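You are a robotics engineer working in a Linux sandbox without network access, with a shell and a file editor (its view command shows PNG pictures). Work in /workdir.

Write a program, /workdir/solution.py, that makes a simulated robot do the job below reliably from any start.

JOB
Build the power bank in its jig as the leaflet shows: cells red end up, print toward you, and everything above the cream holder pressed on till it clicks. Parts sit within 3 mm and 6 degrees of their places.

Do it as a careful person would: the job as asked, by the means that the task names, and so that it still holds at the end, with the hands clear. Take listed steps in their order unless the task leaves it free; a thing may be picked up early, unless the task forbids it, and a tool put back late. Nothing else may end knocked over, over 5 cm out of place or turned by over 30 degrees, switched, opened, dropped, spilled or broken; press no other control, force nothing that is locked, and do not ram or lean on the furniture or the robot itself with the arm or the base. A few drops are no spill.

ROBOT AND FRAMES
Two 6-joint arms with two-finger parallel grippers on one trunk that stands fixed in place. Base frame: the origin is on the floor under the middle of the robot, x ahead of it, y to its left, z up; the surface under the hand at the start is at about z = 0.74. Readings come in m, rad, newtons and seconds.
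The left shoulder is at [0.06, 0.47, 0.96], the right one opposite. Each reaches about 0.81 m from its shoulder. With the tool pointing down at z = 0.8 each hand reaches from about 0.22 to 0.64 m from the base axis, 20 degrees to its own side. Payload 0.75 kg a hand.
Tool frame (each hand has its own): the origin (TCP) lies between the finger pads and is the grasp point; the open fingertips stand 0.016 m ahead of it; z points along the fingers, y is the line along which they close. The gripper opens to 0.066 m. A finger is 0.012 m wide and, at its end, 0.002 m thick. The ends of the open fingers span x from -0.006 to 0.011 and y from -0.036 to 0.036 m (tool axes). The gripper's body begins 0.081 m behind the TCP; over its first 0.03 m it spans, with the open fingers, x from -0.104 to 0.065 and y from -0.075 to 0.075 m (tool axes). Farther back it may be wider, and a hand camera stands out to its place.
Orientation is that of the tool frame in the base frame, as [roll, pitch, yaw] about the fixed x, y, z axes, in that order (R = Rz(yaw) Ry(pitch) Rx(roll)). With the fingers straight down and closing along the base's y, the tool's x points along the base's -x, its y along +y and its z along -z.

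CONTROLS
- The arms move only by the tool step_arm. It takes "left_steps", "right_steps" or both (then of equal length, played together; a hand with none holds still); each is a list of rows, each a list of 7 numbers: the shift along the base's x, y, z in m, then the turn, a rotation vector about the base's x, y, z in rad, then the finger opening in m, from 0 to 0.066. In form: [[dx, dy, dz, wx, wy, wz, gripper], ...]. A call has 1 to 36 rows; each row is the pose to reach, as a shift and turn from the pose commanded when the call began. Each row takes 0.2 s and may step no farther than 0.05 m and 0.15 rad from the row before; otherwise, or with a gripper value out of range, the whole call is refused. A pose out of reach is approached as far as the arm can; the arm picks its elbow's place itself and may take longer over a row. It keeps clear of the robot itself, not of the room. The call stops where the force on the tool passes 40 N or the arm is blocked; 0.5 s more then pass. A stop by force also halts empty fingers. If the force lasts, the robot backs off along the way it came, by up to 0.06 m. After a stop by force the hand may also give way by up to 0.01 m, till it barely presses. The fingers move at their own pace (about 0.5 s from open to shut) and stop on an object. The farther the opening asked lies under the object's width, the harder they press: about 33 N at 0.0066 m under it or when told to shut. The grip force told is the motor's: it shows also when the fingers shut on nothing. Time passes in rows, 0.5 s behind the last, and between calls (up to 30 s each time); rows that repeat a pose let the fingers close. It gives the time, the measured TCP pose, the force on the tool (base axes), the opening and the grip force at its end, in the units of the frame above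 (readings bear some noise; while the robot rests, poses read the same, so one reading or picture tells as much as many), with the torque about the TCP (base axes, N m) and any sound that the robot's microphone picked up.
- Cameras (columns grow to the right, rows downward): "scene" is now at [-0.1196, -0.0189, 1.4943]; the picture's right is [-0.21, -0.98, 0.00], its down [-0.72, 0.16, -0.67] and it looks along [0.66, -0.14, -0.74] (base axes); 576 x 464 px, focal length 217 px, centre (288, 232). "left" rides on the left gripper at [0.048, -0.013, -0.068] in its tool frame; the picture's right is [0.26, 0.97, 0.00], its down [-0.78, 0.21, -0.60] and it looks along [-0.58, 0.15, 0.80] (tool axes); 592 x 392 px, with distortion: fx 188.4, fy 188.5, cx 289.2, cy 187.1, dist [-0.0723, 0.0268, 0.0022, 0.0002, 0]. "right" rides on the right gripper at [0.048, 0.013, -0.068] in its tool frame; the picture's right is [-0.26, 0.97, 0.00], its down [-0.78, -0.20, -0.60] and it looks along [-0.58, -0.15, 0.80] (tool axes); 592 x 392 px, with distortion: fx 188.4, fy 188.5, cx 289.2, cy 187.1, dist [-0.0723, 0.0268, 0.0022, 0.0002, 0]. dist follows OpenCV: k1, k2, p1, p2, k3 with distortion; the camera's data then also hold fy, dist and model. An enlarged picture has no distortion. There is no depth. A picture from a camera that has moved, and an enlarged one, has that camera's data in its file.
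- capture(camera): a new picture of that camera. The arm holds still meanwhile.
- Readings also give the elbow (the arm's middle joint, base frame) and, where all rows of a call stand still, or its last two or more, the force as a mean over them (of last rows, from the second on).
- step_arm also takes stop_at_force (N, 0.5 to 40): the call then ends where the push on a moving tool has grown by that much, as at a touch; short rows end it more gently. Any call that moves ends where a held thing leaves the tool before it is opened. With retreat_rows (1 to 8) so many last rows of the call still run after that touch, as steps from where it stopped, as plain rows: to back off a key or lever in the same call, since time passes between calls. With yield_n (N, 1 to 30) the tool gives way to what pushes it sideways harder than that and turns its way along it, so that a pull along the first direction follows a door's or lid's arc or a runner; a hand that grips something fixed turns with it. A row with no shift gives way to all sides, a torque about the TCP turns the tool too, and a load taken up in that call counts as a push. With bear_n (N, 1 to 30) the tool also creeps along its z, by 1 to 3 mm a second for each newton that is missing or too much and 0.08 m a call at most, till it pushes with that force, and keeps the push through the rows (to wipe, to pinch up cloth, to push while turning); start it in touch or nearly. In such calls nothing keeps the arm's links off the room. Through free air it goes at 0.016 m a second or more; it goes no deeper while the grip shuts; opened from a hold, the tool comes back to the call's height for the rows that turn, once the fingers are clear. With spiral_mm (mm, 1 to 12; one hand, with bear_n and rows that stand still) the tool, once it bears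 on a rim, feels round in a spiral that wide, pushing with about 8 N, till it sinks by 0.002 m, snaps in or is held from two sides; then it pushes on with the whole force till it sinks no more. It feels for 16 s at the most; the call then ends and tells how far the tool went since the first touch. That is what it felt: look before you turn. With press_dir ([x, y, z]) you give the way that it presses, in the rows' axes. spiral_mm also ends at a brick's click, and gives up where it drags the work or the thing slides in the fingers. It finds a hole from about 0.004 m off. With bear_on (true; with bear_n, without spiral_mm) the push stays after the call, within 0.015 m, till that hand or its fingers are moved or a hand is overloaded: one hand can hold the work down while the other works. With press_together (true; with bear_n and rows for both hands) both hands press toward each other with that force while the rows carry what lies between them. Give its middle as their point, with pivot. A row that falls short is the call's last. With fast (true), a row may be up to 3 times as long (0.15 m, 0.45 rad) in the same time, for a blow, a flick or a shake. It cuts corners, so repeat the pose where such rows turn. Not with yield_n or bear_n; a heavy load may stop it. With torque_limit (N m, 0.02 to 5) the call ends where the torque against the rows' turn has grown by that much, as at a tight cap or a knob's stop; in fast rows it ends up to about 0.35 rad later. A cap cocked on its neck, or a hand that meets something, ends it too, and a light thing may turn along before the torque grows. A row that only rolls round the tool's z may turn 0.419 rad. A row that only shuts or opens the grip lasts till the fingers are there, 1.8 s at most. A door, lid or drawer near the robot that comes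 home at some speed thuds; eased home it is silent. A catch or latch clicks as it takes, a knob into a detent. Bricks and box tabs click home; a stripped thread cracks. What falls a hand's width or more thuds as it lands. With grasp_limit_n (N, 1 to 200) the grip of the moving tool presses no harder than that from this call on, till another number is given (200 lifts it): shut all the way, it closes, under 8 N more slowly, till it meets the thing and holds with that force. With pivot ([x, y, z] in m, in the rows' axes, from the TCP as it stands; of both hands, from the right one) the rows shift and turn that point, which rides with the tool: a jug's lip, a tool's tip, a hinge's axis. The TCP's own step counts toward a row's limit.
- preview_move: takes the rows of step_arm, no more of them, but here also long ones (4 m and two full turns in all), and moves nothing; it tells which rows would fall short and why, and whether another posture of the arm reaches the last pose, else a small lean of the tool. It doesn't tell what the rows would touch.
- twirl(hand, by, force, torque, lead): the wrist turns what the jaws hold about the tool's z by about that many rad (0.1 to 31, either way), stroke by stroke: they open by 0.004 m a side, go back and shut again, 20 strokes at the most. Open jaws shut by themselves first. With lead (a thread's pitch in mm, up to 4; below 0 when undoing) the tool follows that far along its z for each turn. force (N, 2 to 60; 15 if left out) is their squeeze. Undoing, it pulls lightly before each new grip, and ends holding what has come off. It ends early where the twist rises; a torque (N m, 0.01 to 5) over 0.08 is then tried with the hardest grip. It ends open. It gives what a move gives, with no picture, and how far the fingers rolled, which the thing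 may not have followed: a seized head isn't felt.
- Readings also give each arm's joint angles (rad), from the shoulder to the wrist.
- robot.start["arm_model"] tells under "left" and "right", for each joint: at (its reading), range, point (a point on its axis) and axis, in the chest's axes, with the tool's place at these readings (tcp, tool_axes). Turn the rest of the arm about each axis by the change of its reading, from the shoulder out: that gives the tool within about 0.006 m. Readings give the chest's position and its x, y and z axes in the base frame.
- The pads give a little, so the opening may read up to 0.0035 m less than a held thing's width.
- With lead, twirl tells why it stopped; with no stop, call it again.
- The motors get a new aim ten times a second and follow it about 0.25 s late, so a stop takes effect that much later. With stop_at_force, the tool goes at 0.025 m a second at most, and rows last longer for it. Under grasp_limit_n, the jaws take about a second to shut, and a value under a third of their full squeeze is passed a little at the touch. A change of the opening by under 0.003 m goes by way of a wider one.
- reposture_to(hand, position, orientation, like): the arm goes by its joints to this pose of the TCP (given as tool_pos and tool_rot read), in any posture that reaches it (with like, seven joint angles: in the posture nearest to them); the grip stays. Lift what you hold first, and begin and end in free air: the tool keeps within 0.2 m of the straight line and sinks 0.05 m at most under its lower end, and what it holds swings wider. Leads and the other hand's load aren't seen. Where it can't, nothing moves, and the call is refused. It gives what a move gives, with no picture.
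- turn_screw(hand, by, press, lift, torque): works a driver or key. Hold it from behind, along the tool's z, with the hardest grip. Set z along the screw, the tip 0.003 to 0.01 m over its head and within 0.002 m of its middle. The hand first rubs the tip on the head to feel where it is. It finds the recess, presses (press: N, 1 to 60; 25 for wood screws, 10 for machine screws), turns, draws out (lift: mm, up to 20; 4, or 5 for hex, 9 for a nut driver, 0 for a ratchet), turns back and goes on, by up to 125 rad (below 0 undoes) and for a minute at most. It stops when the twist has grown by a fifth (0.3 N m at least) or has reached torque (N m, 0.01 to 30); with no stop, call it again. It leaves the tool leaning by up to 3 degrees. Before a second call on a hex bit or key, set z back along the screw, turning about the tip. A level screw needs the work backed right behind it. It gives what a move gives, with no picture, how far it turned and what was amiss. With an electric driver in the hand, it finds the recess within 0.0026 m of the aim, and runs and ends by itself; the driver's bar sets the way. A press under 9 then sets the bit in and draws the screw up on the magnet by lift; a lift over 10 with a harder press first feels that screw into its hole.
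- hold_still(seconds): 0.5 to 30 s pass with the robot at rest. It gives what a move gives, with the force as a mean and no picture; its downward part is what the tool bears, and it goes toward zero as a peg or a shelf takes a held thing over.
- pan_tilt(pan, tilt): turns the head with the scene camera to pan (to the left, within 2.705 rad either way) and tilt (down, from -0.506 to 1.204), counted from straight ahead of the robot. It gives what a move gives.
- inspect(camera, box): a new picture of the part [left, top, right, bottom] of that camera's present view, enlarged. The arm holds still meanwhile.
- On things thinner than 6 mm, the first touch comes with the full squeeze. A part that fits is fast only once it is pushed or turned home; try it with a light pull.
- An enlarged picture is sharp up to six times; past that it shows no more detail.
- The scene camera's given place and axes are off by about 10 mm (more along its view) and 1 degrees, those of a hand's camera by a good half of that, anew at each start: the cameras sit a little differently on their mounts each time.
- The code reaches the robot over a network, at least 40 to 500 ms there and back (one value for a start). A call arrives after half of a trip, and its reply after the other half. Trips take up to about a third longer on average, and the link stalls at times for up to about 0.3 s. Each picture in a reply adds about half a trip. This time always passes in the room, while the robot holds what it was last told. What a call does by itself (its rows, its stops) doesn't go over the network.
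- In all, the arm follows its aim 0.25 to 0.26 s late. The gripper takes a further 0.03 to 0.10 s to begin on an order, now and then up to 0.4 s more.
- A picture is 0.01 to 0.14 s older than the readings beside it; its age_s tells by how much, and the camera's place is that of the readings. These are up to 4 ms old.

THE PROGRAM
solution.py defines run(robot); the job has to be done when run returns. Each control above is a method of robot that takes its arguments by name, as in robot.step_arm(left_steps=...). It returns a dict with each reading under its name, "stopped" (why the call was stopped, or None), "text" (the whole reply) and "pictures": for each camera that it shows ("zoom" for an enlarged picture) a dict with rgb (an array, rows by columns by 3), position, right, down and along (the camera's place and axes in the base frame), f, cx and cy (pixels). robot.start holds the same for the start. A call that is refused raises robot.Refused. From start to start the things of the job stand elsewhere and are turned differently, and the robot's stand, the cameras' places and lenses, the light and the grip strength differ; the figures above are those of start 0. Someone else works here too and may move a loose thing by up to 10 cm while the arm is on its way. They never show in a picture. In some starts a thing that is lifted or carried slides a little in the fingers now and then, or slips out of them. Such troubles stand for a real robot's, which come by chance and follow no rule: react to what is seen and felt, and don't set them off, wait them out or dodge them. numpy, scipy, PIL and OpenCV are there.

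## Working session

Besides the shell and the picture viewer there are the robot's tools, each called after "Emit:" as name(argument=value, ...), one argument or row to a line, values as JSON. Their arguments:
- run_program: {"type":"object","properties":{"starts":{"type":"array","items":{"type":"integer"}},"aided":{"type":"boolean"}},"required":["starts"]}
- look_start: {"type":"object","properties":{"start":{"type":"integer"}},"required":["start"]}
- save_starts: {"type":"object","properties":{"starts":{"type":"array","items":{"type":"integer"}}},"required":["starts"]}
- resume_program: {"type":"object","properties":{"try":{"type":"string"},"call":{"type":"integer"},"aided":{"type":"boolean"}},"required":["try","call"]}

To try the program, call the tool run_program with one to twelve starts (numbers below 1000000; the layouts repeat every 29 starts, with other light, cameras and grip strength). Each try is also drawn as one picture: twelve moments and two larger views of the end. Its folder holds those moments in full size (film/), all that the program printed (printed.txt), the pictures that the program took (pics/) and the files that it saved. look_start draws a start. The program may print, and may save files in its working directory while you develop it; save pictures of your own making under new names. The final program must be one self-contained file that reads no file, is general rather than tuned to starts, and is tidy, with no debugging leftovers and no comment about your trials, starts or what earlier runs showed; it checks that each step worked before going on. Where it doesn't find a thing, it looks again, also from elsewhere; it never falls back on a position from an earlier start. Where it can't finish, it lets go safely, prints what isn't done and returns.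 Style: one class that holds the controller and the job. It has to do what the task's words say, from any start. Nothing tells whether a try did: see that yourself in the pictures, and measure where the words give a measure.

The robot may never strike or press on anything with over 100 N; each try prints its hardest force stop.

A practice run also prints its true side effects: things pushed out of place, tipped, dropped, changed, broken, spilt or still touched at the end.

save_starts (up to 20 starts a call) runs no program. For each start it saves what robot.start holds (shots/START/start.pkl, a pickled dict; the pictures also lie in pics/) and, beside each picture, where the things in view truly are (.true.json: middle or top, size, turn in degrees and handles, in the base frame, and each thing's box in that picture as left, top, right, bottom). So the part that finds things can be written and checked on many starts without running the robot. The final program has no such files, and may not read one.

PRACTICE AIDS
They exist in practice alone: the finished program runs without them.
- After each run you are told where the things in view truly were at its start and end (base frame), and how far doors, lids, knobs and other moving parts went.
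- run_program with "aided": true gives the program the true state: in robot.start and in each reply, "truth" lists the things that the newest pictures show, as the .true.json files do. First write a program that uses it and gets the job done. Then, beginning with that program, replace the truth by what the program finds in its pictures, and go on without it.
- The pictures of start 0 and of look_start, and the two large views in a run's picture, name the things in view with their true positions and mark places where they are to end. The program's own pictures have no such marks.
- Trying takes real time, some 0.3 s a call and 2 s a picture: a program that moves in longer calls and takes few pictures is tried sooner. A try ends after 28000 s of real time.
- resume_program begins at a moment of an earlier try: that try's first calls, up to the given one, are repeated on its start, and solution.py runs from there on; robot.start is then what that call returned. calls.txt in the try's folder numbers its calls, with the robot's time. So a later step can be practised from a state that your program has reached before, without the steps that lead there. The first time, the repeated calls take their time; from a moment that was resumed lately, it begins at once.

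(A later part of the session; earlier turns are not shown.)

Emit:
run_program(
  starts=[48,49,52,55,47,39,37,35,196,256,62,63],
  aided=true,
)

```text
start 48: the program ran to its end; ended at 1949 s after 1343 calls; force stops 0; side effects: none; picture: runs/046_start48/film.png
truly, at the start (base frame, m): teal battery cell middle [0.456, 0.407, 0.772], turned -40.0 degrees; teal battery cell middle [0.42, 0.26, 0.78], turned 67.0 degrees; teal battery cell middle [0.375, 0.147, 0.749], turned -90.0 degrees; teal battery cell middle [0.458, -0.158, 0.78], turned -170.0 degrees; teal battery cell middle [0.665, 0.289, 0.78], turned -2.0 degrees; teal battery cell middle [0.513, 0.243, 0.78], turned -70.0 degrees; teal battery cell middle [0.513, 0.191, 0.78], turned -30.0 degrees; teal battery cell middle [0.695, 0.131, 0.78], turned -157.0 degrees; cream cell holder middle [0.608, 0.27, 0.763], turned -90.0 degrees; red contact rail middle [0.534, 0.376, 0.75], turned 97.0 degrees; red contact rail middle [0.611, 0.079, 0.754], turned -114.0 degrees; green charge board middle [0.429, -0.065, 0.76], turned 21.0 degrees; white charge display middle [0.391, -0.329, 0.748], turned 58.0 degrees; grey case shell middle [0.577, -0.249, 0.792], turned -176.0 degrees; black case lid middle [0.569, -0.417, 0.759], turned 24.0 degrees; orange button cap middle [0.412, -0.494, 0.747], turned 25.0 degrees
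truly, at the end (base frame, m): teal battery cell middle [0.644, -0.105, 0.784], turned 74.0 degrees; teal battery cell middle [0.644, -0.079, 0.784], turned -28.0 degrees; teal battery cell middle [0.644, -0.053, 0.784], turned -106.0 degrees; teal battery cell middle [0.645, -0.027, 0.784], turned -98.0 degrees; teal battery cell middle [0.601, -0.052, 0.784], turned -153.0 degrees; teal battery cell middle [0.6, -0.027, 0.784], turned -140.0 degrees; teal battery cell middle [0.6, -0.079, 0.784], turned -121.0 degrees; teal battery cell middle [0.601, -0.104, 0.784], turned 47.0 degrees; cream cell holder middle [0.622, -0.066, 0.812], turned 90.0 degrees; red contact rail middle [0.6, -0.066, 0.816], turned 90.0 degrees; red contact rail middle [0.644, -0.066, 0.816], turned -91.0 degrees; green charge board middle [0.622, -0.066, 0.827], turned -91.0 degrees; white charge display middle [0.622, -0.09, 0.832], turned -89.0 degrees; grey case shell middle [0.622, -0.066, 0.796], turned -90.0 degrees; black case lid middle [0.622, -0.066, 0.847], turned -90.0 degrees; orange button cap middle [0.621, -0.107, 0.841], turned 174.0 degrees
ce:56 ce:45 ce!:44 ce:38 ce:33 ce:50 ce!:24 ce!:40 ce:54 ce:32 ce:46 ho:50 ra:44 ra!:19 ra:65 bo:67 di:56 sh:54 li:59 bu:50 pl:40 pl:102 pl!:92 pl:107 owed 1 left 0
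EXC IndexError('list index out of range') try_step:2564 <- assemble:2451 <- build:2463 <- exp:2571 <- develop:2536
calls 1323 pics 339 real 2761 s cpu 352

start 49: the program ran to its end; ended at 2478 s after 1470 calls; force stops 0; side effects: none; picture: runs/046_start49/film.png
truly, at the start (base frame, m): teal battery cell middle [0.448, 0.295, 0.78], turned 90.0 degrees; teal battery cell middle [0.448, 0.243, 0.78], turned 130.0 degrees; teal battery cell middle [0.349, 0.197, 0.772], turned 75.0 degrees; teal battery cell middle [0.425, -0.051, 0.78], turned 33.0 degrees; teal battery cell middle [0.688, 0.308, 0.78], turned 151.0 degrees; teal battery cell middle [0.513, 0.243, 0.78], turned -70.0 degrees; teal battery cell middle [0.487, 0.207, 0.78], turned 104.0 degrees; teal battery cell middle [0.67, 0.124, 0.78], turned -120.0 degrees; cream cell holder middle [0.608, 0.27, 0.763], turned -90.0 degrees; red contact rail middle [0.408, 0.244, 0.754], turned 100.0 degrees; red contact rail middle [0.682, 0.182, 0.754], turned -180.0 degrees; green charge board middle [0.519, 0.008, 0.76], turned -57.0 degrees; white charge display middle [0.39, -0.082, 0.749], turned -106.0 degrees; grey case shell middle [0.619, -0.211, 0.792], turned -140.0 degrees; black case lid middle [0.615, -0.396, 0.759], turned -2.0 degrees; white dust plug middle [0.526, 0.096, 0.758], turned 88.0 degrees
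truly, at the end (base frame, m): teal battery cell middle [0.644, -0.078, 0.784], turned -54.0 degrees; teal battery cell middle [0.601, -0.026, 0.784], turned 31.0 degrees; teal battery cell middle [0.644, -0.053, 0.784], turned 3.0 degrees; teal battery cell middle [0.644, -0.026, 0.784], turned -21.0 degrees; teal battery cell middle [0.6, -0.079, 0.784], turned 22.0 degrees; teal battery cell middle [0.6, -0.053, 0.784], turned 102.0 degrees; teal battery cell middle [0.644, -0.105, 0.784], turned -128.0 degrees; teal battery cell middle [0.6, -0.105, 0.784], turned 120.0 degrees; cream cell holder middle [0.622, -0.066, 0.812], turned 90.0 degrees; red contact rail middle [0.6, -0.065, 0.816], turned 90.0 degrees; red contact rail middle [0.644, -0.065, 0.816], turned 89.0 degrees; green charge board middle [0.622, -0.065, 0.827], turned -89.0 degrees; white charge display middle [0.623, -0.089, 0.832], turned -85.0 degrees; grey case shell middle [0.622, -0.065, 0.796], turned -90.0 degrees; black case lid middle [0.622, -0.065, 0.847], turned -90.0 degrees; orange button cap middle [0.623, -0.107, 0.84], turned -55.0 degrees
ce:68 ce:32 ce:64 ce!:26 ce:37 ce:55 ce:72 ce:61 ce:60 ho!:25 ho:41 ra:42 ra:66 bo:104 di:58 sh:59 li:57 bu:58 pl:85 pl:75 pl!:109 pl:141 owed 1 left 0
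EXC IndexError('list index out of range') try_step:2564 <- assemble:2451 <- build:2463 <- exp:2571 <- develop:2536
calls 1450 pics 342 real 3171 s cpu 304

start 52: the program ran to its end; ended at 1705 s after 1214 calls; force stops 0; side effects: none; picture: runs/046_start52/film.png
truly, at the start (base frame, m): teal battery cell middle [0.469, 0.385, 0.772], turned 27.0 degrees; teal battery cell middle [0.448, 0.243, 0.78], turned 130.0 degrees; teal battery cell middle [0.275, 0.126, 0.772], turned 32.0 degrees; teal battery cell middle [0.355, 0.153, 0.772], turned -147.0 degrees; teal battery cell middle [0.513, 0.295, 0.78], turned -110.0 degrees; teal battery cell middle [0.679, 0.269, 0.78], turned -53.0 degrees; teal battery cell middle [0.513, 0.191, 0.78], turned -30.0 degrees; teal battery cell middle [0.513, 0.139, 0.78], turned 10.0 degrees; cream cell holder middle [0.608, 0.27, 0.763], turned -90.0 degrees; red contact rail middle [0.403, 0.294, 0.756], turned -169.0 degrees; red contact rail middle [0.357, 0.053, 0.75], turned 121.0 degrees; green charge board middle [0.413, -0.062, 0.76], turned 137.0 degrees; grey case shell middle [0.576, -0.201, 0.792], turned -25.0 degrees; black case lid middle [0.736, -0.374, 0.758], turned 174.0 degrees; orange button cap middle [0.352, -0.202, 0.747], turned -134.0 degrees; white dust plug middle [0.416, -0.254, 0.758], turned 26.0 degrees
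truly, at the end (base frame, m): teal battery cell middle [0.602, -0.052, 0.784], turned 177.0 degrees; teal battery cell middle [0.645, -0.078, 0.784], turned -106.0 degrees; teal battery cell middle [0.646, -0.026, 0.784], turned -33.0 degrees; teal battery cell middle [0.646, -0.052, 0.784], turned 162.0 degrees; teal battery cell middle [0.645, -0.104, 0.784], turned -9.0 degrees; teal battery cell middle [0.601, -0.104, 0.784], turned 110.0 degrees; teal battery cell middle [0.601, -0.026, 0.784], turned -71.0 degrees; teal battery cell middle [0.602, -0.077, 0.784], turned 153.0 degrees; cream cell holder middle [0.623, -0.065, 0.812], turned 90.0 degrees; red contact rail middle [0.645, -0.065, 0.816], turned -92.0 degrees; red contact rail middle [0.601, -0.065, 0.816], turned 89.0 degrees; green charge board middle [0.623, -0.065, 0.828], turned -89.0 degrees; white charge display middle [0.624, -0.089, 0.833], turned -90.0 degrees; grey case shell middle [0.623, -0.065, 0.796], turned -90.0 degrees; black case lid middle [0.623, -0.065, 0.845], turned -90.0 degrees; orange button cap middle [0.624, -0.107, 0.842], turned 78.0 degrees
ce:59 ce:31 ce:61 ce:32 ce:89 ce:63 ce:62 ce:48 ho:49 ra:48 ra:59 bo:81 di:58 sh:61 li:101 bu!:14 bu:41 pl:47 pl:82 pl:45 owed 1 left 0
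EXC IndexError('list index out of range') try_step:2564 <- assemble:2451 <- build:2463 <- exp:2571 <- develop:2536
calls 1187 pics 294 real 2357 s cpu 279

start 55: the program ran to its end; ended at 1846 s after 1117 calls; force stops 0; side effects: none; picture: runs/046_start55/film.png
truly, at the start (base frame, m): teal battery cell middle [0.487, 0.369, 0.749], turned -5.0 degrees; teal battery cell middle [0.448, 0.243, 0.78], turned 130.0 degrees; teal battery cell middle [0.448, 0.191, 0.78], turned 170.0 degrees; teal battery cell middle [0.327, -0.014, 0.772], turned -160.0 degrees; teal battery cell middle [0.541, 0.348, 0.772], turned -73.0 degrees; teal battery cell middle [0.513, 0.243, 0.78], turned -70.0 degrees; teal battery cell middle [0.513, 0.191, 0.78], turned -30.0 degrees; teal battery cell middle [0.559, 0.1, 0.78], turned -47.0 degrees; cream cell holder middle [0.64, 0.275, 0.763], turned -131.0 degrees; red contact rail middle [0.425, -0.047, 0.754], turned -87.0 degrees; red contact rail middle [0.423, 0.067, 0.754], turned 36.0 degrees; green charge board middle [0.371, 0.2, 0.752], turned 96.0 degrees; white charge display middle [0.427, -0.361, 0.756], turned -85.0 degrees; grey case shell middle [0.487, -0.47, 0.792], turned 136.0 degrees; black case lid middle [0.632, -0.202, 0.759], turned 8.0 degrees; orange button cap middle [0.542, -0.146, 0.755], turned -174.0 degrees
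truly, at the end (base frame, m): teal battery cell middle [0.644, -0.078, 0.784], turned 75.0 degrees; teal battery cell middle [0.644, -0.052, 0.784], turned 15.0 degrees; teal battery cell middle [0.6, -0.027, 0.784], turned 135.0 degrees; teal battery cell middle [0.644, -0.026, 0.784], turned -169.0 degrees; teal battery cell middle [0.645, -0.104, 0.784], turned 157.0 degrees; teal battery cell middle [0.6, -0.053, 0.784], turned -130.0 degrees; teal battery cell middle [0.601, -0.078, 0.784], turned -93.0 degrees; cream cell holder middle [0.622, -0.066, 0.812], turned 90.0 degrees; red contact rail middle [0.644, -0.066, 0.816], turned -91.0 degrees; red contact rail middle [0.6, -0.066, 0.816], turned -90.0 degrees; green charge board middle [0.622, -0.066, 0.828], turned -90.0 degrees; white charge display middle [0.622, -0.09, 0.833], turned -87.0 degrees; grey case shell middle [0.622, -0.066, 0.796], turned -90.0 degrees; black case lid middle [0.622, -0.066, 0.845], turned -90.0 degrees; orange button cap middle [0.622, -0.107, 0.842], turned -130.0 degrees; white dust plug middle [0.622, -0.071, 0.845], turned -88.0 degrees
ce:55 ce:54 ce:49 ce:27 ce:49 ce:44 ce:45 ce:47 ho:47 ra:47 ra:67 bo:89 di:56 sh:54 li:80 bu:46 pl:38 pl:72 pl:78 owed 2 left 0
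EXC IndexError('list index out of range') try_step:2564 <- assemble:2451 <- build:2463 <- exp:2571 <- develop:2536
calls 1100 pics 286 real 2390 s cpu 276

start 47: the program ran to its end; ended at 3134 s after 2246 calls; force stops 0; side effects: none; picture: runs/046_start47/film.png
truly, at the start (base frame, m): teal battery cell middle [0.478, 0.308, 0.78], turned 161.0 degrees; teal battery cell middle [0.448, 0.243, 0.78], turned 130.0 degrees; teal battery cell middle [0.448, 0.191, 0.78], turned 170.0 degrees; teal battery cell middle [0.375, -0.094, 0.749], turned -90.0 degrees; teal battery cell middle [0.55, 0.313, 0.78], turned -150.0 degrees; teal battery cell middle [0.513, 0.243, 0.78], turned -70.0 degrees; teal battery cell middle [0.513, 0.191, 0.78], turned -30.0 degrees; teal battery cell middle [0.622, 0.127, 0.78], turned 160.0 degrees; cream cell holder middle [0.608, 0.27, 0.763], turned -90.0 degrees; red contact rail middle [0.54, -0.07, 0.754], turned -80.0 degrees; red contact rail middle [0.701, 0.29, 0.754], turned -72.0 degrees; green charge board middle [0.367, -0.019, 0.752], turned 121.0 degrees; white charge display middle [0.541, 0.039, 0.756], turned -99.0 degrees; grey case shell middle [0.728, -0.407, 0.791], turned 117.0 degrees; black case lid middle [0.477, -0.337, 0.759], turned 174.0 degrees; white dust plug middle [0.62, -0.241, 0.758], turned 87.0 degrees
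truly, at the end (base frame, m): teal battery cell middle [0.646, -0.022, 0.788], turned 47.0 degrees; teal battery cell middle [0.649, -0.047, 0.788], turned 65.0 degrees; teal battery cell middle [0.599, -0.001, 0.788], turned 108.0 degrees; teal battery cell middle [0.643, 0.004, 0.788], turned 180.0 degrees; teal battery cell middle [0.652, -0.073, 0.788], turned 105.0 degrees; teal battery cell middle [0.602, -0.027, 0.788], turned -127.0 degrees; teal battery cell middle [0.605, -0.053, 0.788], turned -81.0 degrees; teal battery cell middle [0.608, -0.079, 0.788], turned 97.0 degrees; cream cell holder middle [0.625, -0.037, 0.816], turned -84.0 degrees; red contact rail middle [0.647, -0.035, 0.819], turned 95.0 degrees; red contact rail middle [0.604, -0.04, 0.819], turned -83.0 degrees; green charge board middle [0.626, -0.038, 0.831], turned -83.0 degrees; white charge display middle [0.629, -0.062, 0.836], turned -82.0 degrees; grey case shell middle [0.625, -0.038, 0.8], turned -83.0 degrees; black case lid middle [0.625, -0.038, 0.849], turned -83.0 degrees; orange button cap middle [0.631, -0.079, 0.845], turned -71.0 degrees
ce:42 ce:49 ce:47 ce:31 ce:50 ce:46 ce:48 ce:45 ho:47 ra:46 ra:78 bo:81 di:53 sh:67 li:54 bu:42 pl:41 pl:46 pl!:57 pl!:39 pl!:20 pl!:22 pl!:54 pl!:92 pl!:84 pl!:55 pl:84 pl!:164 pl!:144 pl!:100 pl!:92 pl!:78 pl!:27 pl!:25 pl!:69 pl!:56 owed 2 left 3
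calls 2233 pics 497 real 4239 s cpu 414

start 39: the program ran to its end; ended at 2146 s after 1565 calls; force stops 0; side effects: none; picture: runs/046_start39/film.png
truly, at the start (base frame, m): teal battery cell middle [0.448, 0.295, 0.78], turned 90.0 degrees; teal battery cell middle [0.448, 0.243, 0.78], turned 130.0 degrees; teal battery cell middle [0.448, 0.191, 0.78], turned 170.0 degrees; teal battery cell middle [0.309, 0.049, 0.772], turned -161.0 degrees; teal battery cell middle [0.533, 0.331, 0.78], turned 21.0 degrees; teal battery cell middle [0.721, 0.238, 0.78], turned -120.0 degrees; teal battery cell middle [0.7, 0.174, 0.78], turned 16.0 degrees; teal battery cell middle [0.694, 0.133, 0.78], turned 29.0 degrees; cream cell holder middle [0.608, 0.27, 0.763], turned -90.0 degrees; red contact rail middle [0.488, -0.122, 0.754], turned -107.0 degrees; red contact rail middle [0.411, -0.019, 0.754], turned 133.0 degrees; green charge board middle [0.524, -0.211, 0.76], turned -19.0 degrees; white charge display middle [0.355, -0.395, 0.748], turned -112.0 degrees; grey case shell middle [0.364, -0.238, 0.789], turned -67.0 degrees; black case lid middle [0.668, -0.345, 0.759], turned 89.0 degrees; orange button cap middle [0.507, -0.43, 0.755], turned 65.0 degrees
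truly, at the end (base frame, m): teal battery cell middle [0.643, -0.08, 0.784], turned -11.0 degrees; teal battery cell middle [0.599, -0.028, 0.784], turned 148.0 degrees; teal battery cell middle [0.644, -0.105, 0.784], turned 48.0 degrees; teal battery cell middle [0.644, -0.027, 0.784], turned 155.0 degrees; teal battery cell middle [0.6, -0.079, 0.784], turned -100.0 degrees; teal battery cell middle [0.6, -0.106, 0.784], turned 116.0 degrees; teal battery cell middle [0.644, -0.053, 0.784], turned -144.0 degrees; teal battery cell middle [0.6, -0.053, 0.784], turned -56.0 degrees; cream cell holder middle [0.622, -0.066, 0.812], turned 90.0 degrees; red contact rail middle [0.644, -0.066, 0.816], turned 89.0 degrees; red contact rail middle [0.6, -0.066, 0.816], turned 90.0 degrees; green charge board middle [0.622, -0.066, 0.827], turned -92.0 degrees; white charge display middle [0.621, -0.09, 0.832], turned -91.0 degrees; grey case shell middle [0.622, -0.066, 0.796], turned -90.0 degrees; black case lid middle [0.621, -0.066, 0.847], turned -90.0 degrees; orange button cap middle [0.621, -0.108, 0.843], turned -14.0 degrees
ce:58 ce:42 ce:51 ce:26 ce:64 ce:45 ce:51 ce:62 ho:51 ra:50 ra:78 bo:86 di:87 sh:55 li:80 bu!:59 bu!:10 bu!:62 bu!:26 bu:64 pl:92 pl:152 pl:148 owed 2 left 0
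EXC IndexError('list index out of range') try_step:2564 <- assemble:2451 <- build:2463 <- exp:2571 <- develop:2536
calls 1556 pics 343 real 2900 s cpu 302

start 37: the program ran to its end; ended at 1772 s after 1198 calls; force stops 0; side effects: none; picture: runs/046_start37/film.png
truly, at the start (base frame, m): teal battery cell middle [0.462, 0.325, 0.78], turned -146.0 degrees; teal battery cell middle [0.375, 0.272, 0.749], turned 90.0 degrees; teal battery cell middle [0.358, 0.191, 0.772], turned 56.0 degrees; teal battery cell middle [0.388, 0.123, 0.772], turned 136.0 degrees; teal battery cell middle [0.672, 0.295, 0.78], turned -104.0 degrees; teal battery cell middle [0.513, 0.243, 0.78], turned -70.0 degrees; teal battery cell middle [0.669, 0.171, 0.78], turned 128.0 degrees; teal battery cell middle [0.513, 0.139, 0.78], turned 10.0 degrees; cream cell holder middle [0.608, 0.27, 0.763], turned -90.0 degrees; red contact rail middle [0.37, 0.03, 0.75], turned 102.0 degrees; red contact rail middle [0.513, 0.051, 0.754], turned -72.0 degrees; green charge board middle [0.387, -0.092, 0.751], turned -70.0 degrees; white charge display middle [0.603, -0.284, 0.756], turned 105.0 degrees; grey case shell middle [0.371, -0.269, 0.788], turned -84.0 degrees; black case lid middle [0.547, -0.496, 0.756], turned 132.0 degrees; white dust plug middle [0.303, -0.404, 0.75], turned 76.0 degrees
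truly, at the end (base frame, m): teal battery cell middle [0.6, -0.027, 0.784], turned 155.0 degrees; teal battery cell middle [0.644, -0.079, 0.784], turned 163.0 degrees; teal battery cell middle [0.644, -0.053, 0.784], turned 45.0 degrees; teal battery cell middle [0.644, -0.027, 0.784], turned 161.0 degrees; teal battery cell middle [0.6, -0.079, 0.784], turned 106.0 degrees; teal battery cell middle [0.644, -0.105, 0.784], turned 160.0 degrees; teal battery cell middle [0.6, -0.105, 0.784], turned -16.0 degrees; teal battery cell middle [0.6, -0.053, 0.784], turned 22.0 degrees; cream cell holder middle [0.622, -0.066, 0.812], turned 90.0 degrees; red contact rail middle [0.6, -0.066, 0.816], turned 90.0 degrees; red contact rail middle [0.644, -0.066, 0.816], turned -91.0 degrees; green charge board middle [0.622, -0.066, 0.827], turned -90.0 degrees; white charge display middle [0.622, -0.09, 0.832], turned -89.0 degrees; grey case shell middle [0.622, -0.066, 0.796], turned -90.0 degrees; black case lid middle [0.622, -0.066, 0.845], turned -90.0 degrees; orange button cap middle [0.622, -0.107, 0.841], turned 78.0 degrees
ce:63 ce:32 ce:44 ce:29 ce:48 ce:32 ce:63 ce:47 ho:46 ra:31 ra!:12 ra:60 bo:86 di:81 sh:55 li:65 bu:51 pl:46 pl:38 pl!:52 pl:135 owed 0 left 0
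calls 1177 pics 300 real 2529 s cpu 298

start 35: the program ran to its end; ended at 2175 s after 1353 calls; force stops 0; side effects: none; picture: runs/046_start35/film.png
truly, at the start (base frame, m): teal battery cell middle [0.581, 0.378, 0.772], turned 7.0 degrees; teal battery cell middle [0.448, 0.243, 0.78], turned 130.0 degrees; teal battery cell middle [0.448, 0.191, 0.78], turned 170.0 degrees; teal battery cell middle [0.328, 0.13, 0.772], turned -180.0 degrees; teal battery cell middle [0.694, 0.284, 0.78], turned 103.0 degrees; teal battery cell middle [0.513, 0.243, 0.78], turned -70.0 degrees; teal battery cell middle [0.513, 0.191, 0.78], turned -30.0 degrees; teal battery cell middle [0.556, 0.123, 0.78], turned -125.0 degrees; cream cell holder middle [0.608, 0.27, 0.763], turned -90.0 degrees; red contact rail middle [0.509, -0.099, 0.754], turned -68.0 degrees; red contact rail middle [0.616, 0.032, 0.754], turned 9.0 degrees; green charge board middle [0.375, 0.034, 0.752], turned 101.0 degrees; white charge display middle [0.517, -0.23, 0.756], turned -14.0 degrees; grey case shell middle [0.636, -0.186, 0.792], turned -173.0 degrees; black case lid middle [0.49, -0.493, 0.757], turned -62.0 degrees; orange button cap middle [0.303, -0.177, 0.747], turned 102.0 degrees
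truly, at the end (base frame, m): teal battery cell middle [0.644, -0.105, 0.784], turned -176.0 degrees; teal battery cell middle [0.644, -0.053, 0.784], turned 1.0 degrees; teal battery cell middle [0.644, -0.079, 0.784], turned 20.0 degrees; teal battery cell middle [0.644, -0.026, 0.784], turned 125.0 degrees; teal battery cell middle [0.601, -0.104, 0.784], turned -31.0 degrees; teal battery cell middle [0.6, -0.027, 0.784], turned -24.0 degrees; teal battery cell middle [0.6, -0.052, 0.784], turned 140.0 degrees; teal battery cell middle [0.6, -0.078, 0.784], turned 36.0 degrees; cream cell holder middle [0.622, -0.065, 0.812], turned 90.0 degrees; red contact rail middle [0.6, -0.065, 0.816], turned -90.0 degrees; red contact rail middle [0.644, -0.065, 0.816], turned -90.0 degrees; green charge board middle [0.622, -0.065, 0.827], turned -89.0 degrees; white charge display middle [0.622, -0.089, 0.832], turned -88.0 degrees; grey case shell middle [0.622, -0.065, 0.796], turned -90.0 degrees; black case lid middle [0.622, -0.065, 0.847], turned -90.0 degrees; orange button cap middle [0.623, -0.107, 0.841], turned -33.0 degrees
ce:52 ce:55 ce:55 ce:32 ce:73 ce:64 ce:68 ce:47 ho:57 ra:50 ra!:19 ra:71 bo!:17 bo:90 di:48 sh:70 li!:23 li:78 bu:56 pl:90 pl:77 pl:80 owed 1 left 0
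EXC IndexError('list index out of range') try_step:2564 <- assemble:2451 <- build:2463 <- exp:2571 <- develop:2536
calls 1326 pics 314 real 2839 s cpu 311

start 196: the program ran to its end; ended at 2155 s after 1115 calls; force stops 0; side effects: none; picture: runs/046_start196/film.png
truly, at the start (base frame, m): teal battery cell middle [0.394, 0.349, 0.772], turned -138.0 degrees; teal battery cell middle [0.396, 0.26, 0.772], turned -114.0 degrees; teal battery cell middle [0.356, 0.149, 0.772], turned -70.0 degrees; teal battery cell middle [0.363, -0.042, 0.749], turned -89.0 degrees; teal battery cell middle [0.709, 0.286, 0.78], turned -91.0 degrees; teal battery cell middle [0.513, 0.243, 0.78], turned -70.0 degrees; teal battery cell middle [0.516, 0.096, 0.78], turned 95.0 degrees; teal battery cell middle [0.466, 0.078, 0.78], turned 66.0 degrees; cream cell holder middle [0.608, 0.27, 0.763], turned -90.0 degrees; red contact rail middle [0.577, 0.356, 0.75], turned 171.0 degrees; red contact rail middle [0.676, 0.128, 0.754], turned -103.0 degrees; green charge board middle [0.526, -0.219, 0.76], turned 139.0 degrees; white charge display middle [0.534, 0.054, 0.756], turned -7.0 degrees; grey case shell middle [0.628, -0.235, 0.792], turned -90.0 degrees; black case lid middle [0.568, -0.491, 0.757], turned -109.0 degrees; white dust plug middle [0.526, -0.295, 0.758], turned -142.0 degrees
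truly, at the end (base frame, m): teal battery cell middle [0.6, -0.053, 0.784], turned 138.0 degrees; teal battery cell middle [0.6, -0.079, 0.784], turned 154.0 degrees; teal battery cell middle [0.645, -0.053, 0.784], turned -110.0 degrees; teal battery cell middle [0.645, -0.105, 0.784], turned -37.0 degrees; teal battery cell middle [0.601, -0.105, 0.784], turned 152.0 degrees; teal battery cell middle [0.601, -0.027, 0.784], turned -59.0 degrees; teal battery cell middle [0.645, -0.079, 0.784], turned 117.0 degrees; teal battery cell middle [0.645, -0.026, 0.784], turned 102.0 degrees; cream cell holder middle [0.622, -0.066, 0.812], turned 90.0 degrees; red contact rail middle [0.6, -0.066, 0.816], turned 91.0 degrees; red contact rail middle [0.644, -0.066, 0.816], turned -91.0 degrees; green charge board middle [0.622, -0.066, 0.827], turned -90.0 degrees; white charge display middle [0.622, -0.09, 0.832], turned -90.0 degrees; grey case shell middle [0.622, -0.066, 0.796], turned -90.0 degrees; black case lid middle [0.622, -0.066, 0.845], turned -90.0 degrees; orange button cap middle [0.622, -0.107, 0.841], turned -100.0 degrees
ce!:11 ce:87 ce:32 ce:31 ce:26 ce:47 ce:66 ce:66 ce:42 ho:43 ra:57 ra:72 bo:79 di:85 sh:56 li:54 bu:66 pl:38 pl:34 pl:44 owed 0 left 0
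calls 1100 pics 282 real 2895 s cpu 440

start 256: the program ran to its end; ended at 2066 s after 1174 calls; force stops 0; side effects: none; picture: runs/046_start256/film.png
truly, at the start (base frame, m): teal battery cell middle [0.463, 0.348, 0.772], turned -41.0 degrees; teal battery cell middle [0.448, 0.243, 0.78], turned 130.0 degrees; teal battery cell middle [0.448, 0.191, 0.78], turned 170.0 degrees; teal battery cell middle [0.375, -0.025, 0.749], turned 92.0 degrees; teal battery cell middle [0.626, 0.388, 0.772], turned -112.0 degrees; teal battery cell middle [0.541, 0.252, 0.78], turned 175.0 degrees; teal battery cell middle [0.513, 0.191, 0.78], turned -30.0 degrees; teal battery cell middle [0.513, 0.139, 0.78], turned 10.0 degrees; cream cell holder middle [0.643, 0.29, 0.763], turned -163.0 degrees; red contact rail middle [0.613, 0.09, 0.754], turned 89.0 degrees; red contact rail middle [0.351, 0.273, 0.75], turned 55.0 degrees; green charge board middle [0.383, -0.256, 0.753], turned 3.0 degrees; white charge display middle [0.427, -0.216, 0.757], turned -42.0 degrees; grey case shell middle [0.608, -0.247, 0.792], turned 167.0 degrees; black case lid middle [0.66, -0.444, 0.759], turned -139.0 degrees; orange button cap middle [0.485, -0.328, 0.755], turned -82.0 degrees
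truly, at the end (base frame, m): teal battery cell middle [0.645, -0.053, 0.784], turned -178.0 degrees; teal battery cell middle [0.6, -0.026, 0.784], turned -177.0 degrees; teal battery cell middle [0.644, -0.104, 0.784], turned -47.0 degrees; teal battery cell middle [0.644, -0.026, 0.784], turned -81.0 degrees; teal battery cell middle [0.644, -0.078, 0.784], turned 111.0 degrees; teal battery cell middle [0.6, -0.078, 0.784], turned 67.0 degrees; teal battery cell middle [0.6, -0.052, 0.784], turned 140.0 degrees; teal battery cell middle [0.601, -0.104, 0.784], turned -173.0 degrees; cream cell holder middle [0.622, -0.065, 0.812], turned -90.0 degrees; red contact rail middle [0.644, -0.065, 0.816], turned 89.0 degrees; red contact rail middle [0.6, -0.065, 0.816], turned 90.0 degrees; green charge board middle [0.622, -0.065, 0.828], turned -91.0 degrees; white charge display middle [0.622, -0.089, 0.833], turned -91.0 degrees; grey case shell middle [0.622, -0.065, 0.796], turned -90.0 degrees; black case lid middle [0.622, -0.065, 0.845], turned -90.0 degrees; orange button cap middle [0.622, -0.107, 0.842], turned 14.0 degrees
ce:49 ce:52 ce:57 ce:32 ce:78 ce:49 ce:62 ce:48 ho:53 ra:47 ra:61 bo:79 di:65 sh:63 li:52 bu:65 pl:40 pl:80 pl:53 owed 1 left 0
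EXC IndexError('list index out of range') try_step:2564 <- assemble:2451 <- build:2463 <- exp:2571 <- develop:2536
calls 1140 pics 279 real 2664 s cpu 280

start 62: the program ran to its end; ended at 1643 s after 1201 calls; force stops 0; side effects: none; picture: runs/046_start62/film.png
truly, at the start (base frame, m): teal battery cell middle [0.458, 0.326, 0.78], turned -139.0 degrees; teal battery cell middle [0.448, 0.243, 0.78], turned 130.0 degrees; teal battery cell middle [0.448, 0.191, 0.78], turned 170.0 degrees; teal battery cell middle [0.332, 0.13, 0.772], turned 120.0 degrees; teal battery cell middle [0.546, 0.315, 0.78], turned -75.0 degrees; teal battery cell middle [0.701, 0.275, 0.78], turned 11.0 degrees; teal battery cell middle [0.513, 0.191, 0.78], turned -30.0 degrees; teal battery cell middle [0.559, 0.136, 0.78], turned -28.0 degrees; cream cell holder middle [0.608, 0.27, 0.763], turned -90.0 degrees; red contact rail middle [0.511, 0.002, 0.754], turned 75.0 degrees; red contact rail middle [0.549, -0.014, 0.754], turned 90.0 degrees; green charge board middle [0.364, -0.071, 0.752], turned -98.0 degrees; white charge display middle [0.35, -0.263, 0.748], turned -1.0 degrees; grey case shell middle [0.583, -0.23, 0.792], turned -77.0 degrees; black case lid middle [0.495, -0.388, 0.759], turned -46.0 degrees; white dust plug middle [0.524, -0.113, 0.758], turned -32.0 degrees
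truly, at the end (base frame, m): teal battery cell middle [0.645, -0.052, 0.784], turned 102.0 degrees; teal battery cell middle [0.644, -0.079, 0.784], turned -17.0 degrees; teal battery cell middle [0.601, -0.027, 0.784], turned 96.0 degrees; teal battery cell middle [0.645, -0.027, 0.784], turned 71.0 degrees; teal battery cell middle [0.644, -0.105, 0.784], turned 121.0 degrees; teal battery cell middle [0.601, -0.105, 0.784], turned -149.0 degrees; teal battery cell middle [0.6, -0.053, 0.784], turned -143.0 degrees; teal battery cell middle [0.601, -0.079, 0.784], turned 127.0 degrees; cream cell holder middle [0.622, -0.066, 0.812], turned -90.0 degrees; red contact rail middle [0.644, -0.066, 0.816], turned 90.0 degrees; green charge board middle [0.622, -0.066, 0.827], turned -90.0 degrees; white charge display middle [0.622, -0.09, 0.832], turned -90.0 degrees; grey case shell middle [0.622, -0.066, 0.796], turned -90.0 degrees; black case lid middle [0.622, -0.066, 0.845], turned -90.0 degrees; orange button cap middle [0.622, -0.107, 0.841], turned -174.0 degrees; white dust plug middle [0.622, -0.029, 0.843], turned -91.0 degrees
ce:65 ce:51 ce:52 ce:35 ce:53 ce:61 ce:48 ce:51 ho:44 ra:70 ra:67 bo:69 di:27 sh:58 li:58 bu:77 pl:39 pl:91 pl:94 owed 0 left 0
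calls 1172 pics 286 real 2300 s cpu 279

start 63: the program ran to its end; ended at 1967 s after 1163 calls; force stops 0; side effects: none; picture: runs/046_start63/film.png
truly, at the start (base frame, m): teal battery cell middle [0.474, 0.35, 0.772], turned 130.0 degrees; teal battery cell middle [0.448, 0.243, 0.78], turned 130.0 degrees; teal battery cell middle [0.448, 0.191, 0.78], turned 170.0 degrees; teal battery cell middle [0.362, 0.122, 0.772], turned 93.0 degrees; teal battery cell middle [0.513, 0.295, 0.78], turned -110.0 degrees; teal battery cell middle [0.678, 0.276, 0.78], turned 30.0 degrees; teal battery cell middle [0.549, 0.155, 0.78], turned 148.0 degrees; teal battery cell middle [0.513, 0.139, 0.78], turned 10.0 degrees; cream cell holder middle [0.608, 0.27, 0.763], turned -90.0 degrees; red contact rail middle [0.723, 0.193, 0.754], turned 144.0 degrees; red contact rail middle [0.352, 0.176, 0.75], turned 152.0 degrees; green charge board middle [0.523, -0.039, 0.761], turned -2.0 degrees; white charge display middle [0.362, -0.379, 0.748], turned 66.0 degrees; grey case shell middle [0.556, -0.252, 0.792], turned -1.0 degrees; black case lid middle [0.671, -0.427, 0.759], turned -10.0 degrees; orange button cap middle [0.337, -0.078, 0.747], turned 68.0 degrees
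truly, at the end (base frame, m): teal battery cell middle [0.644, -0.053, 0.784], turned 13.0 degrees; teal battery cell middle [0.6, -0.026, 0.784], turned -171.0 degrees; teal battery cell middle [0.644, -0.105, 0.784], turned 27.0 degrees; teal battery cell middle [0.645, -0.027, 0.784], turned 70.0 degrees; teal battery cell middle [0.644, -0.079, 0.784], turned 126.0 degrees; teal battery cell middle [0.6, -0.105, 0.784], turned -166.0 degrees; teal battery cell middle [0.6, -0.053, 0.784], turned 9.0 degrees; cream cell holder middle [0.622, -0.066, 0.812], turned 90.0 degrees; red contact rail middle [0.644, -0.066, 0.816], turned 89.0 degrees; red contact rail middle [0.6, -0.066, 0.816], turned 90.0 degrees; green charge board middle [0.622, -0.066, 0.828], turned -89.0 degrees; white charge display middle [0.623, -0.09, 0.833], turned -89.0 degrees; grey case shell middle [0.622, -0.066, 0.796], turned -90.0 degrees; black case lid middle [0.622, -0.066, 0.845], turned -90.0 degrees; orange button cap middle [0.623, -0.107, 0.842], turned -26.0 degrees; white dust plug middle [0.622, -0.049, 0.844], turned -90.0 degrees
ce:62 ce:53 ce:51 ce:28 ce:50 ce:31 ce:65 ce:52 ho:49 ra:48 ra:66 bo:66 di:69 sh:56 li:75 bu:47 pl:85 pl:39 pl:100 owed 2 left 0
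EXC IndexError('list index out of range') try_step:2564 <- assemble:2451 <- build:2463 <- exp:2571 <- develop:2536
calls 1147 pics 281 real 2522 s cpu 268
```

```bash
cd /workdir; du -sh . ; ls runs; for s in 48 49 52 55; do echo "#### $s"; grep -n "^==\|Snag\|SOUND" runs/046_start$s/log.txt | tail -32; done
```

```text
4.0G	.
046_start196
046_start256
046_start35
046_start37
046_start39
046_start47
046_start48
046_start49
046_start52
046_start55
046_start62
046_start63
#### 48
236:Snag: the cell slipped out of the fingers.
237:== cell [-13. -22.   4.] call 386 real 989 owed 0 try 2
271:== cell [ 13. -22.   4.] call 440 real 1062 owed 0 try 0
293:== cell [ 39. -22.   4.] call 472 real 1108 owed 0 try 0
325:== holder [ 0.  0. 56.] call 518 real 1172 owed 0 try 0
354:== rail [  0. -22.  57.] call 568 real 1248 owed 0 try 0
374:  SOUND 609 heard snap
379:== rail [ 0. 22. 57.] call 612 real 1354 owed 0 try 0
385:Snag: the rail was hard to take and has been shoved aside.
386:== rail [ 0. 22. 57.] call 631 real 1438 owed 1 try 1
414:  SOUND 693 heard snap
419:== board [ 0.  0. 66.] call 696 real 1582 owed 0 try 0
454:  SOUND 760 heard snap
460:== display [24.  0. 75.] call 763 real 1696 owed 0 try 0
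486:  SOUND 816 heard snap
492:== shell [0. 0. 4.] call 819 real 1789 owed 0 try 0
522:  SOUND 864 heard snap
528:== lid [ 0.  0. 87.] call 873 real 1929 owed 0 try 0
552:  SOUND 922 heard snap
563:== button [42.  0. 85.] call 932 real 2048 owed 0 try 0
592:  SOUND 979 heard snap
598:== plug [ 3.  0. 84.] call 982 real 2149 owed 0 try 0
619:  SOUND 1018 heard snap
625:== plug [-37.   0.  84.] call 1022 real 2215 owed 0 try 0
685:  SOUND 1121 heard snap
690:== plug [-17.   0.  84.] call 1124 real 2374 owed 0 try 0
731:  SOUND 1206 heard pop
732:Snag: something came loose under the plug.
734:== plug [-17.   0.  84.] call 1216 real 2556 owed 2 try 1
746:  SOUND 1240 heard snap
788:  SOUND 1305 heard pop
797:  SOUND 1317 heard snap
#### 49
175:== cell [39. 22.  4.] call 282 real 801 owed 0 try 0
212:== cell [-13. -22.   4.] call 337 real 902 owed 0 try 0
255:== cell [ 13. -22.   4.] call 409 real 1025 owed 0 try 0
296:== cell [ 39. -22.   4.] call 470 real 1123 owed 0 try 0
337:== holder [ 0.  0. 56.] call 530 real 1210 owed 0 try 0
347:Snag: the holder slipped out of the fingers.
349:== holder [ 0.  0. 56.] call 555 real 1249 owed 0 try 1
373:== rail [  0. -22.  57.] call 596 real 1317 owed 0 try 0
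394:  SOUND 635 heard snap
399:== rail [ 0. 22. 57.] call 638 real 1453 owed 0 try 0
429:  SOUND 701 heard snap
434:== board [ 0.  0. 66.] call 704 real 1583 owed 0 try 0
489:  SOUND 805 heard snap
495:== display [24.  0. 75.] call 808 real 1800 owed 0 try 0
530:  SOUND 863 heard snap
536:== shell [0. 0. 4.] call 866 real 1933 owed 0 try 0
570:  SOUND 922 heard snap
576:== lid [ 0.  0. 87.] call 925 real 2111 owed 0 try 0
601:  SOUND 973 heard snap
612:== button [42.  0. 85.] call 982 real 2255 owed 0 try 0
646:  SOUND 1039 heard snap
651:== plug [ 3.  0. 84.] call 1040 real 2355 owed 0 try 0
696:  SOUND 1122 heard snap
701:== plug [-37.   0.  84.] call 1125 real 2506 owed 0 try 0
733:  SOUND 1196 heard snap
739:== plug [-17.   0.  84.] call 1200 real 2674 owed 0 try 0
784:  SOUND 1296 heard pop
790:  SOUND 1299 heard pop
797:Snag: the plug is not in its seat.
798:== plug [-17.   0.  84.] call 1309 real 2907 owed 3 try 1
803:  SOUND 1324 heard snap
863:  SOUND 1444 heard snap
#### 52
6:== cell [-39.  22.   4.] call 56 real 103 owed 0 try 0
65:== cell [-13.  22.   4.] call 115 real 448 owed 0 try 0
87:== cell [13. 22.  4.] call 146 real 530 owed 0 try 0
127:== cell [-39. -22.   4.] call 207 real 636 owed 0 try 0
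149:== cell [39. 22.  4.] call 239 real 706 owed 0 try 0
204:== cell [-13. -22.   4.] call 328 real 830 owed 0 try 0
246:== cell [ 13. -22.   4.] call 391 real 921 owed 0 try 0
291:== cell [ 39. -22.   4.] call 453 real 1013 owed 0 try 0
325:== holder [ 0.  0. 56.] call 501 real 1076 owed 0 try 0
352:== rail [  0. -22.  57.] call 550 real 1132 owed 0 try 0
373:  SOUND 595 heard snap
378:== rail [ 0. 22. 57.] call 598 real 1241 owed 0 try 0
405:  SOUND 649 heard snap
410:== board [ 0.  0. 66.] call 657 real 1359 owed 0 try 0
454:  SOUND 735 heard snap
460:== display [24.  0. 75.] call 738 real 1507 owed 0 try 0
496:  SOUND 793 heard snap
502:== shell [0. 0. 4.] call 796 real 1632 owed 0 try 0
537:  SOUND 854 heard snap
543:== lid [ 0.  0. 87.] call 857 real 1728 owed 0 try 0
586:  SOUND 954 heard snap
592:== button [42.  0. 85.] call 958 real 1893 owed 0 try 0
599:Snag: the button is not where it was.
600:== button [42.  0. 85.] call 972 real 1946 owed 1 try 1
626:  SOUND 1010 heard snap
632:== plug [ 3.  0. 84.] call 1013 real 2035 owed 0 try 0
652:  SOUND 1056 heard snap
658:== plug [-37.   0.  84.] call 1060 real 2162 owed 0 try 0
693:  SOUND 1138 heard snap
699:== plug [-17.   0.  84.] call 1142 real 2293 owed 0 try 0
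719:  SOUND 1183 heard snap
722:  SOUND 1185 heard pop
#### 55
6:== cell [-39.  22.   4.] call 56 real 114 owed 0 try 0
71:== cell [-13.  22.   4.] call 111 real 506 owed 0 try 0
103:== cell [13. 22.  4.] call 165 real 628 owed 0 try 0
135:== cell [-39. -22.   4.] call 214 real 716 owed 0 try 0
157:== cell [39. 22.  4.] call 241 real 773 owed 0 try 0
189:== cell [-13. -22.   4.] call 290 real 855 owed 0 try 0
221:== cell [ 13. -22.   4.] call 334 real 934 owed 0 try 0
253:== cell [ 39. -22.   4.] call 379 real 1003 owed 0 try 0
285:== holder [ 0.  0. 56.] call 426 real 1066 owed 0 try 0
313:== rail [  0. -22.  57.] call 473 real 1138 owed 0 try 0
335:  SOUND 517 heard snap
340:== rail [ 0. 22. 57.] call 520 real 1238 owed 0 try 0
368:  SOUND 584 heard snap
373:== board [ 0.  0. 66.] call 587 real 1363 owed 0 try 0
418:  SOUND 673 heard snap
424:== display [24.  0. 75.] call 676 real 1555 owed 0 try 0
458:  SOUND 729 heard snap
464:== shell [0. 0. 4.] call 732 real 1651 owed 0 try 0
495:  SOUND 783 heard snap
501:== lid [ 0.  0. 87.] call 786 real 1760 owed 0 try 0
538:  SOUND 861 heard snap
545:== button [42.  0. 85.] call 866 real 1936 owed 0 try 0
572:  SOUND 909 heard snap
578:== plug [ 3.  0. 84.] call 912 real 2064 owed 0 try 0
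599:  SOUND 946 heard snap
605:== plug [-37.   0.  84.] call 950 real 2153 owed 0 try 0
641:  SOUND 1018 heard snap
647:== plug [-17.   0.  84.] call 1022 real 2263 owed 0 try 0
681:  SOUND 1096 heard snap
684:  SOUND 1098 heard pop, pop
```

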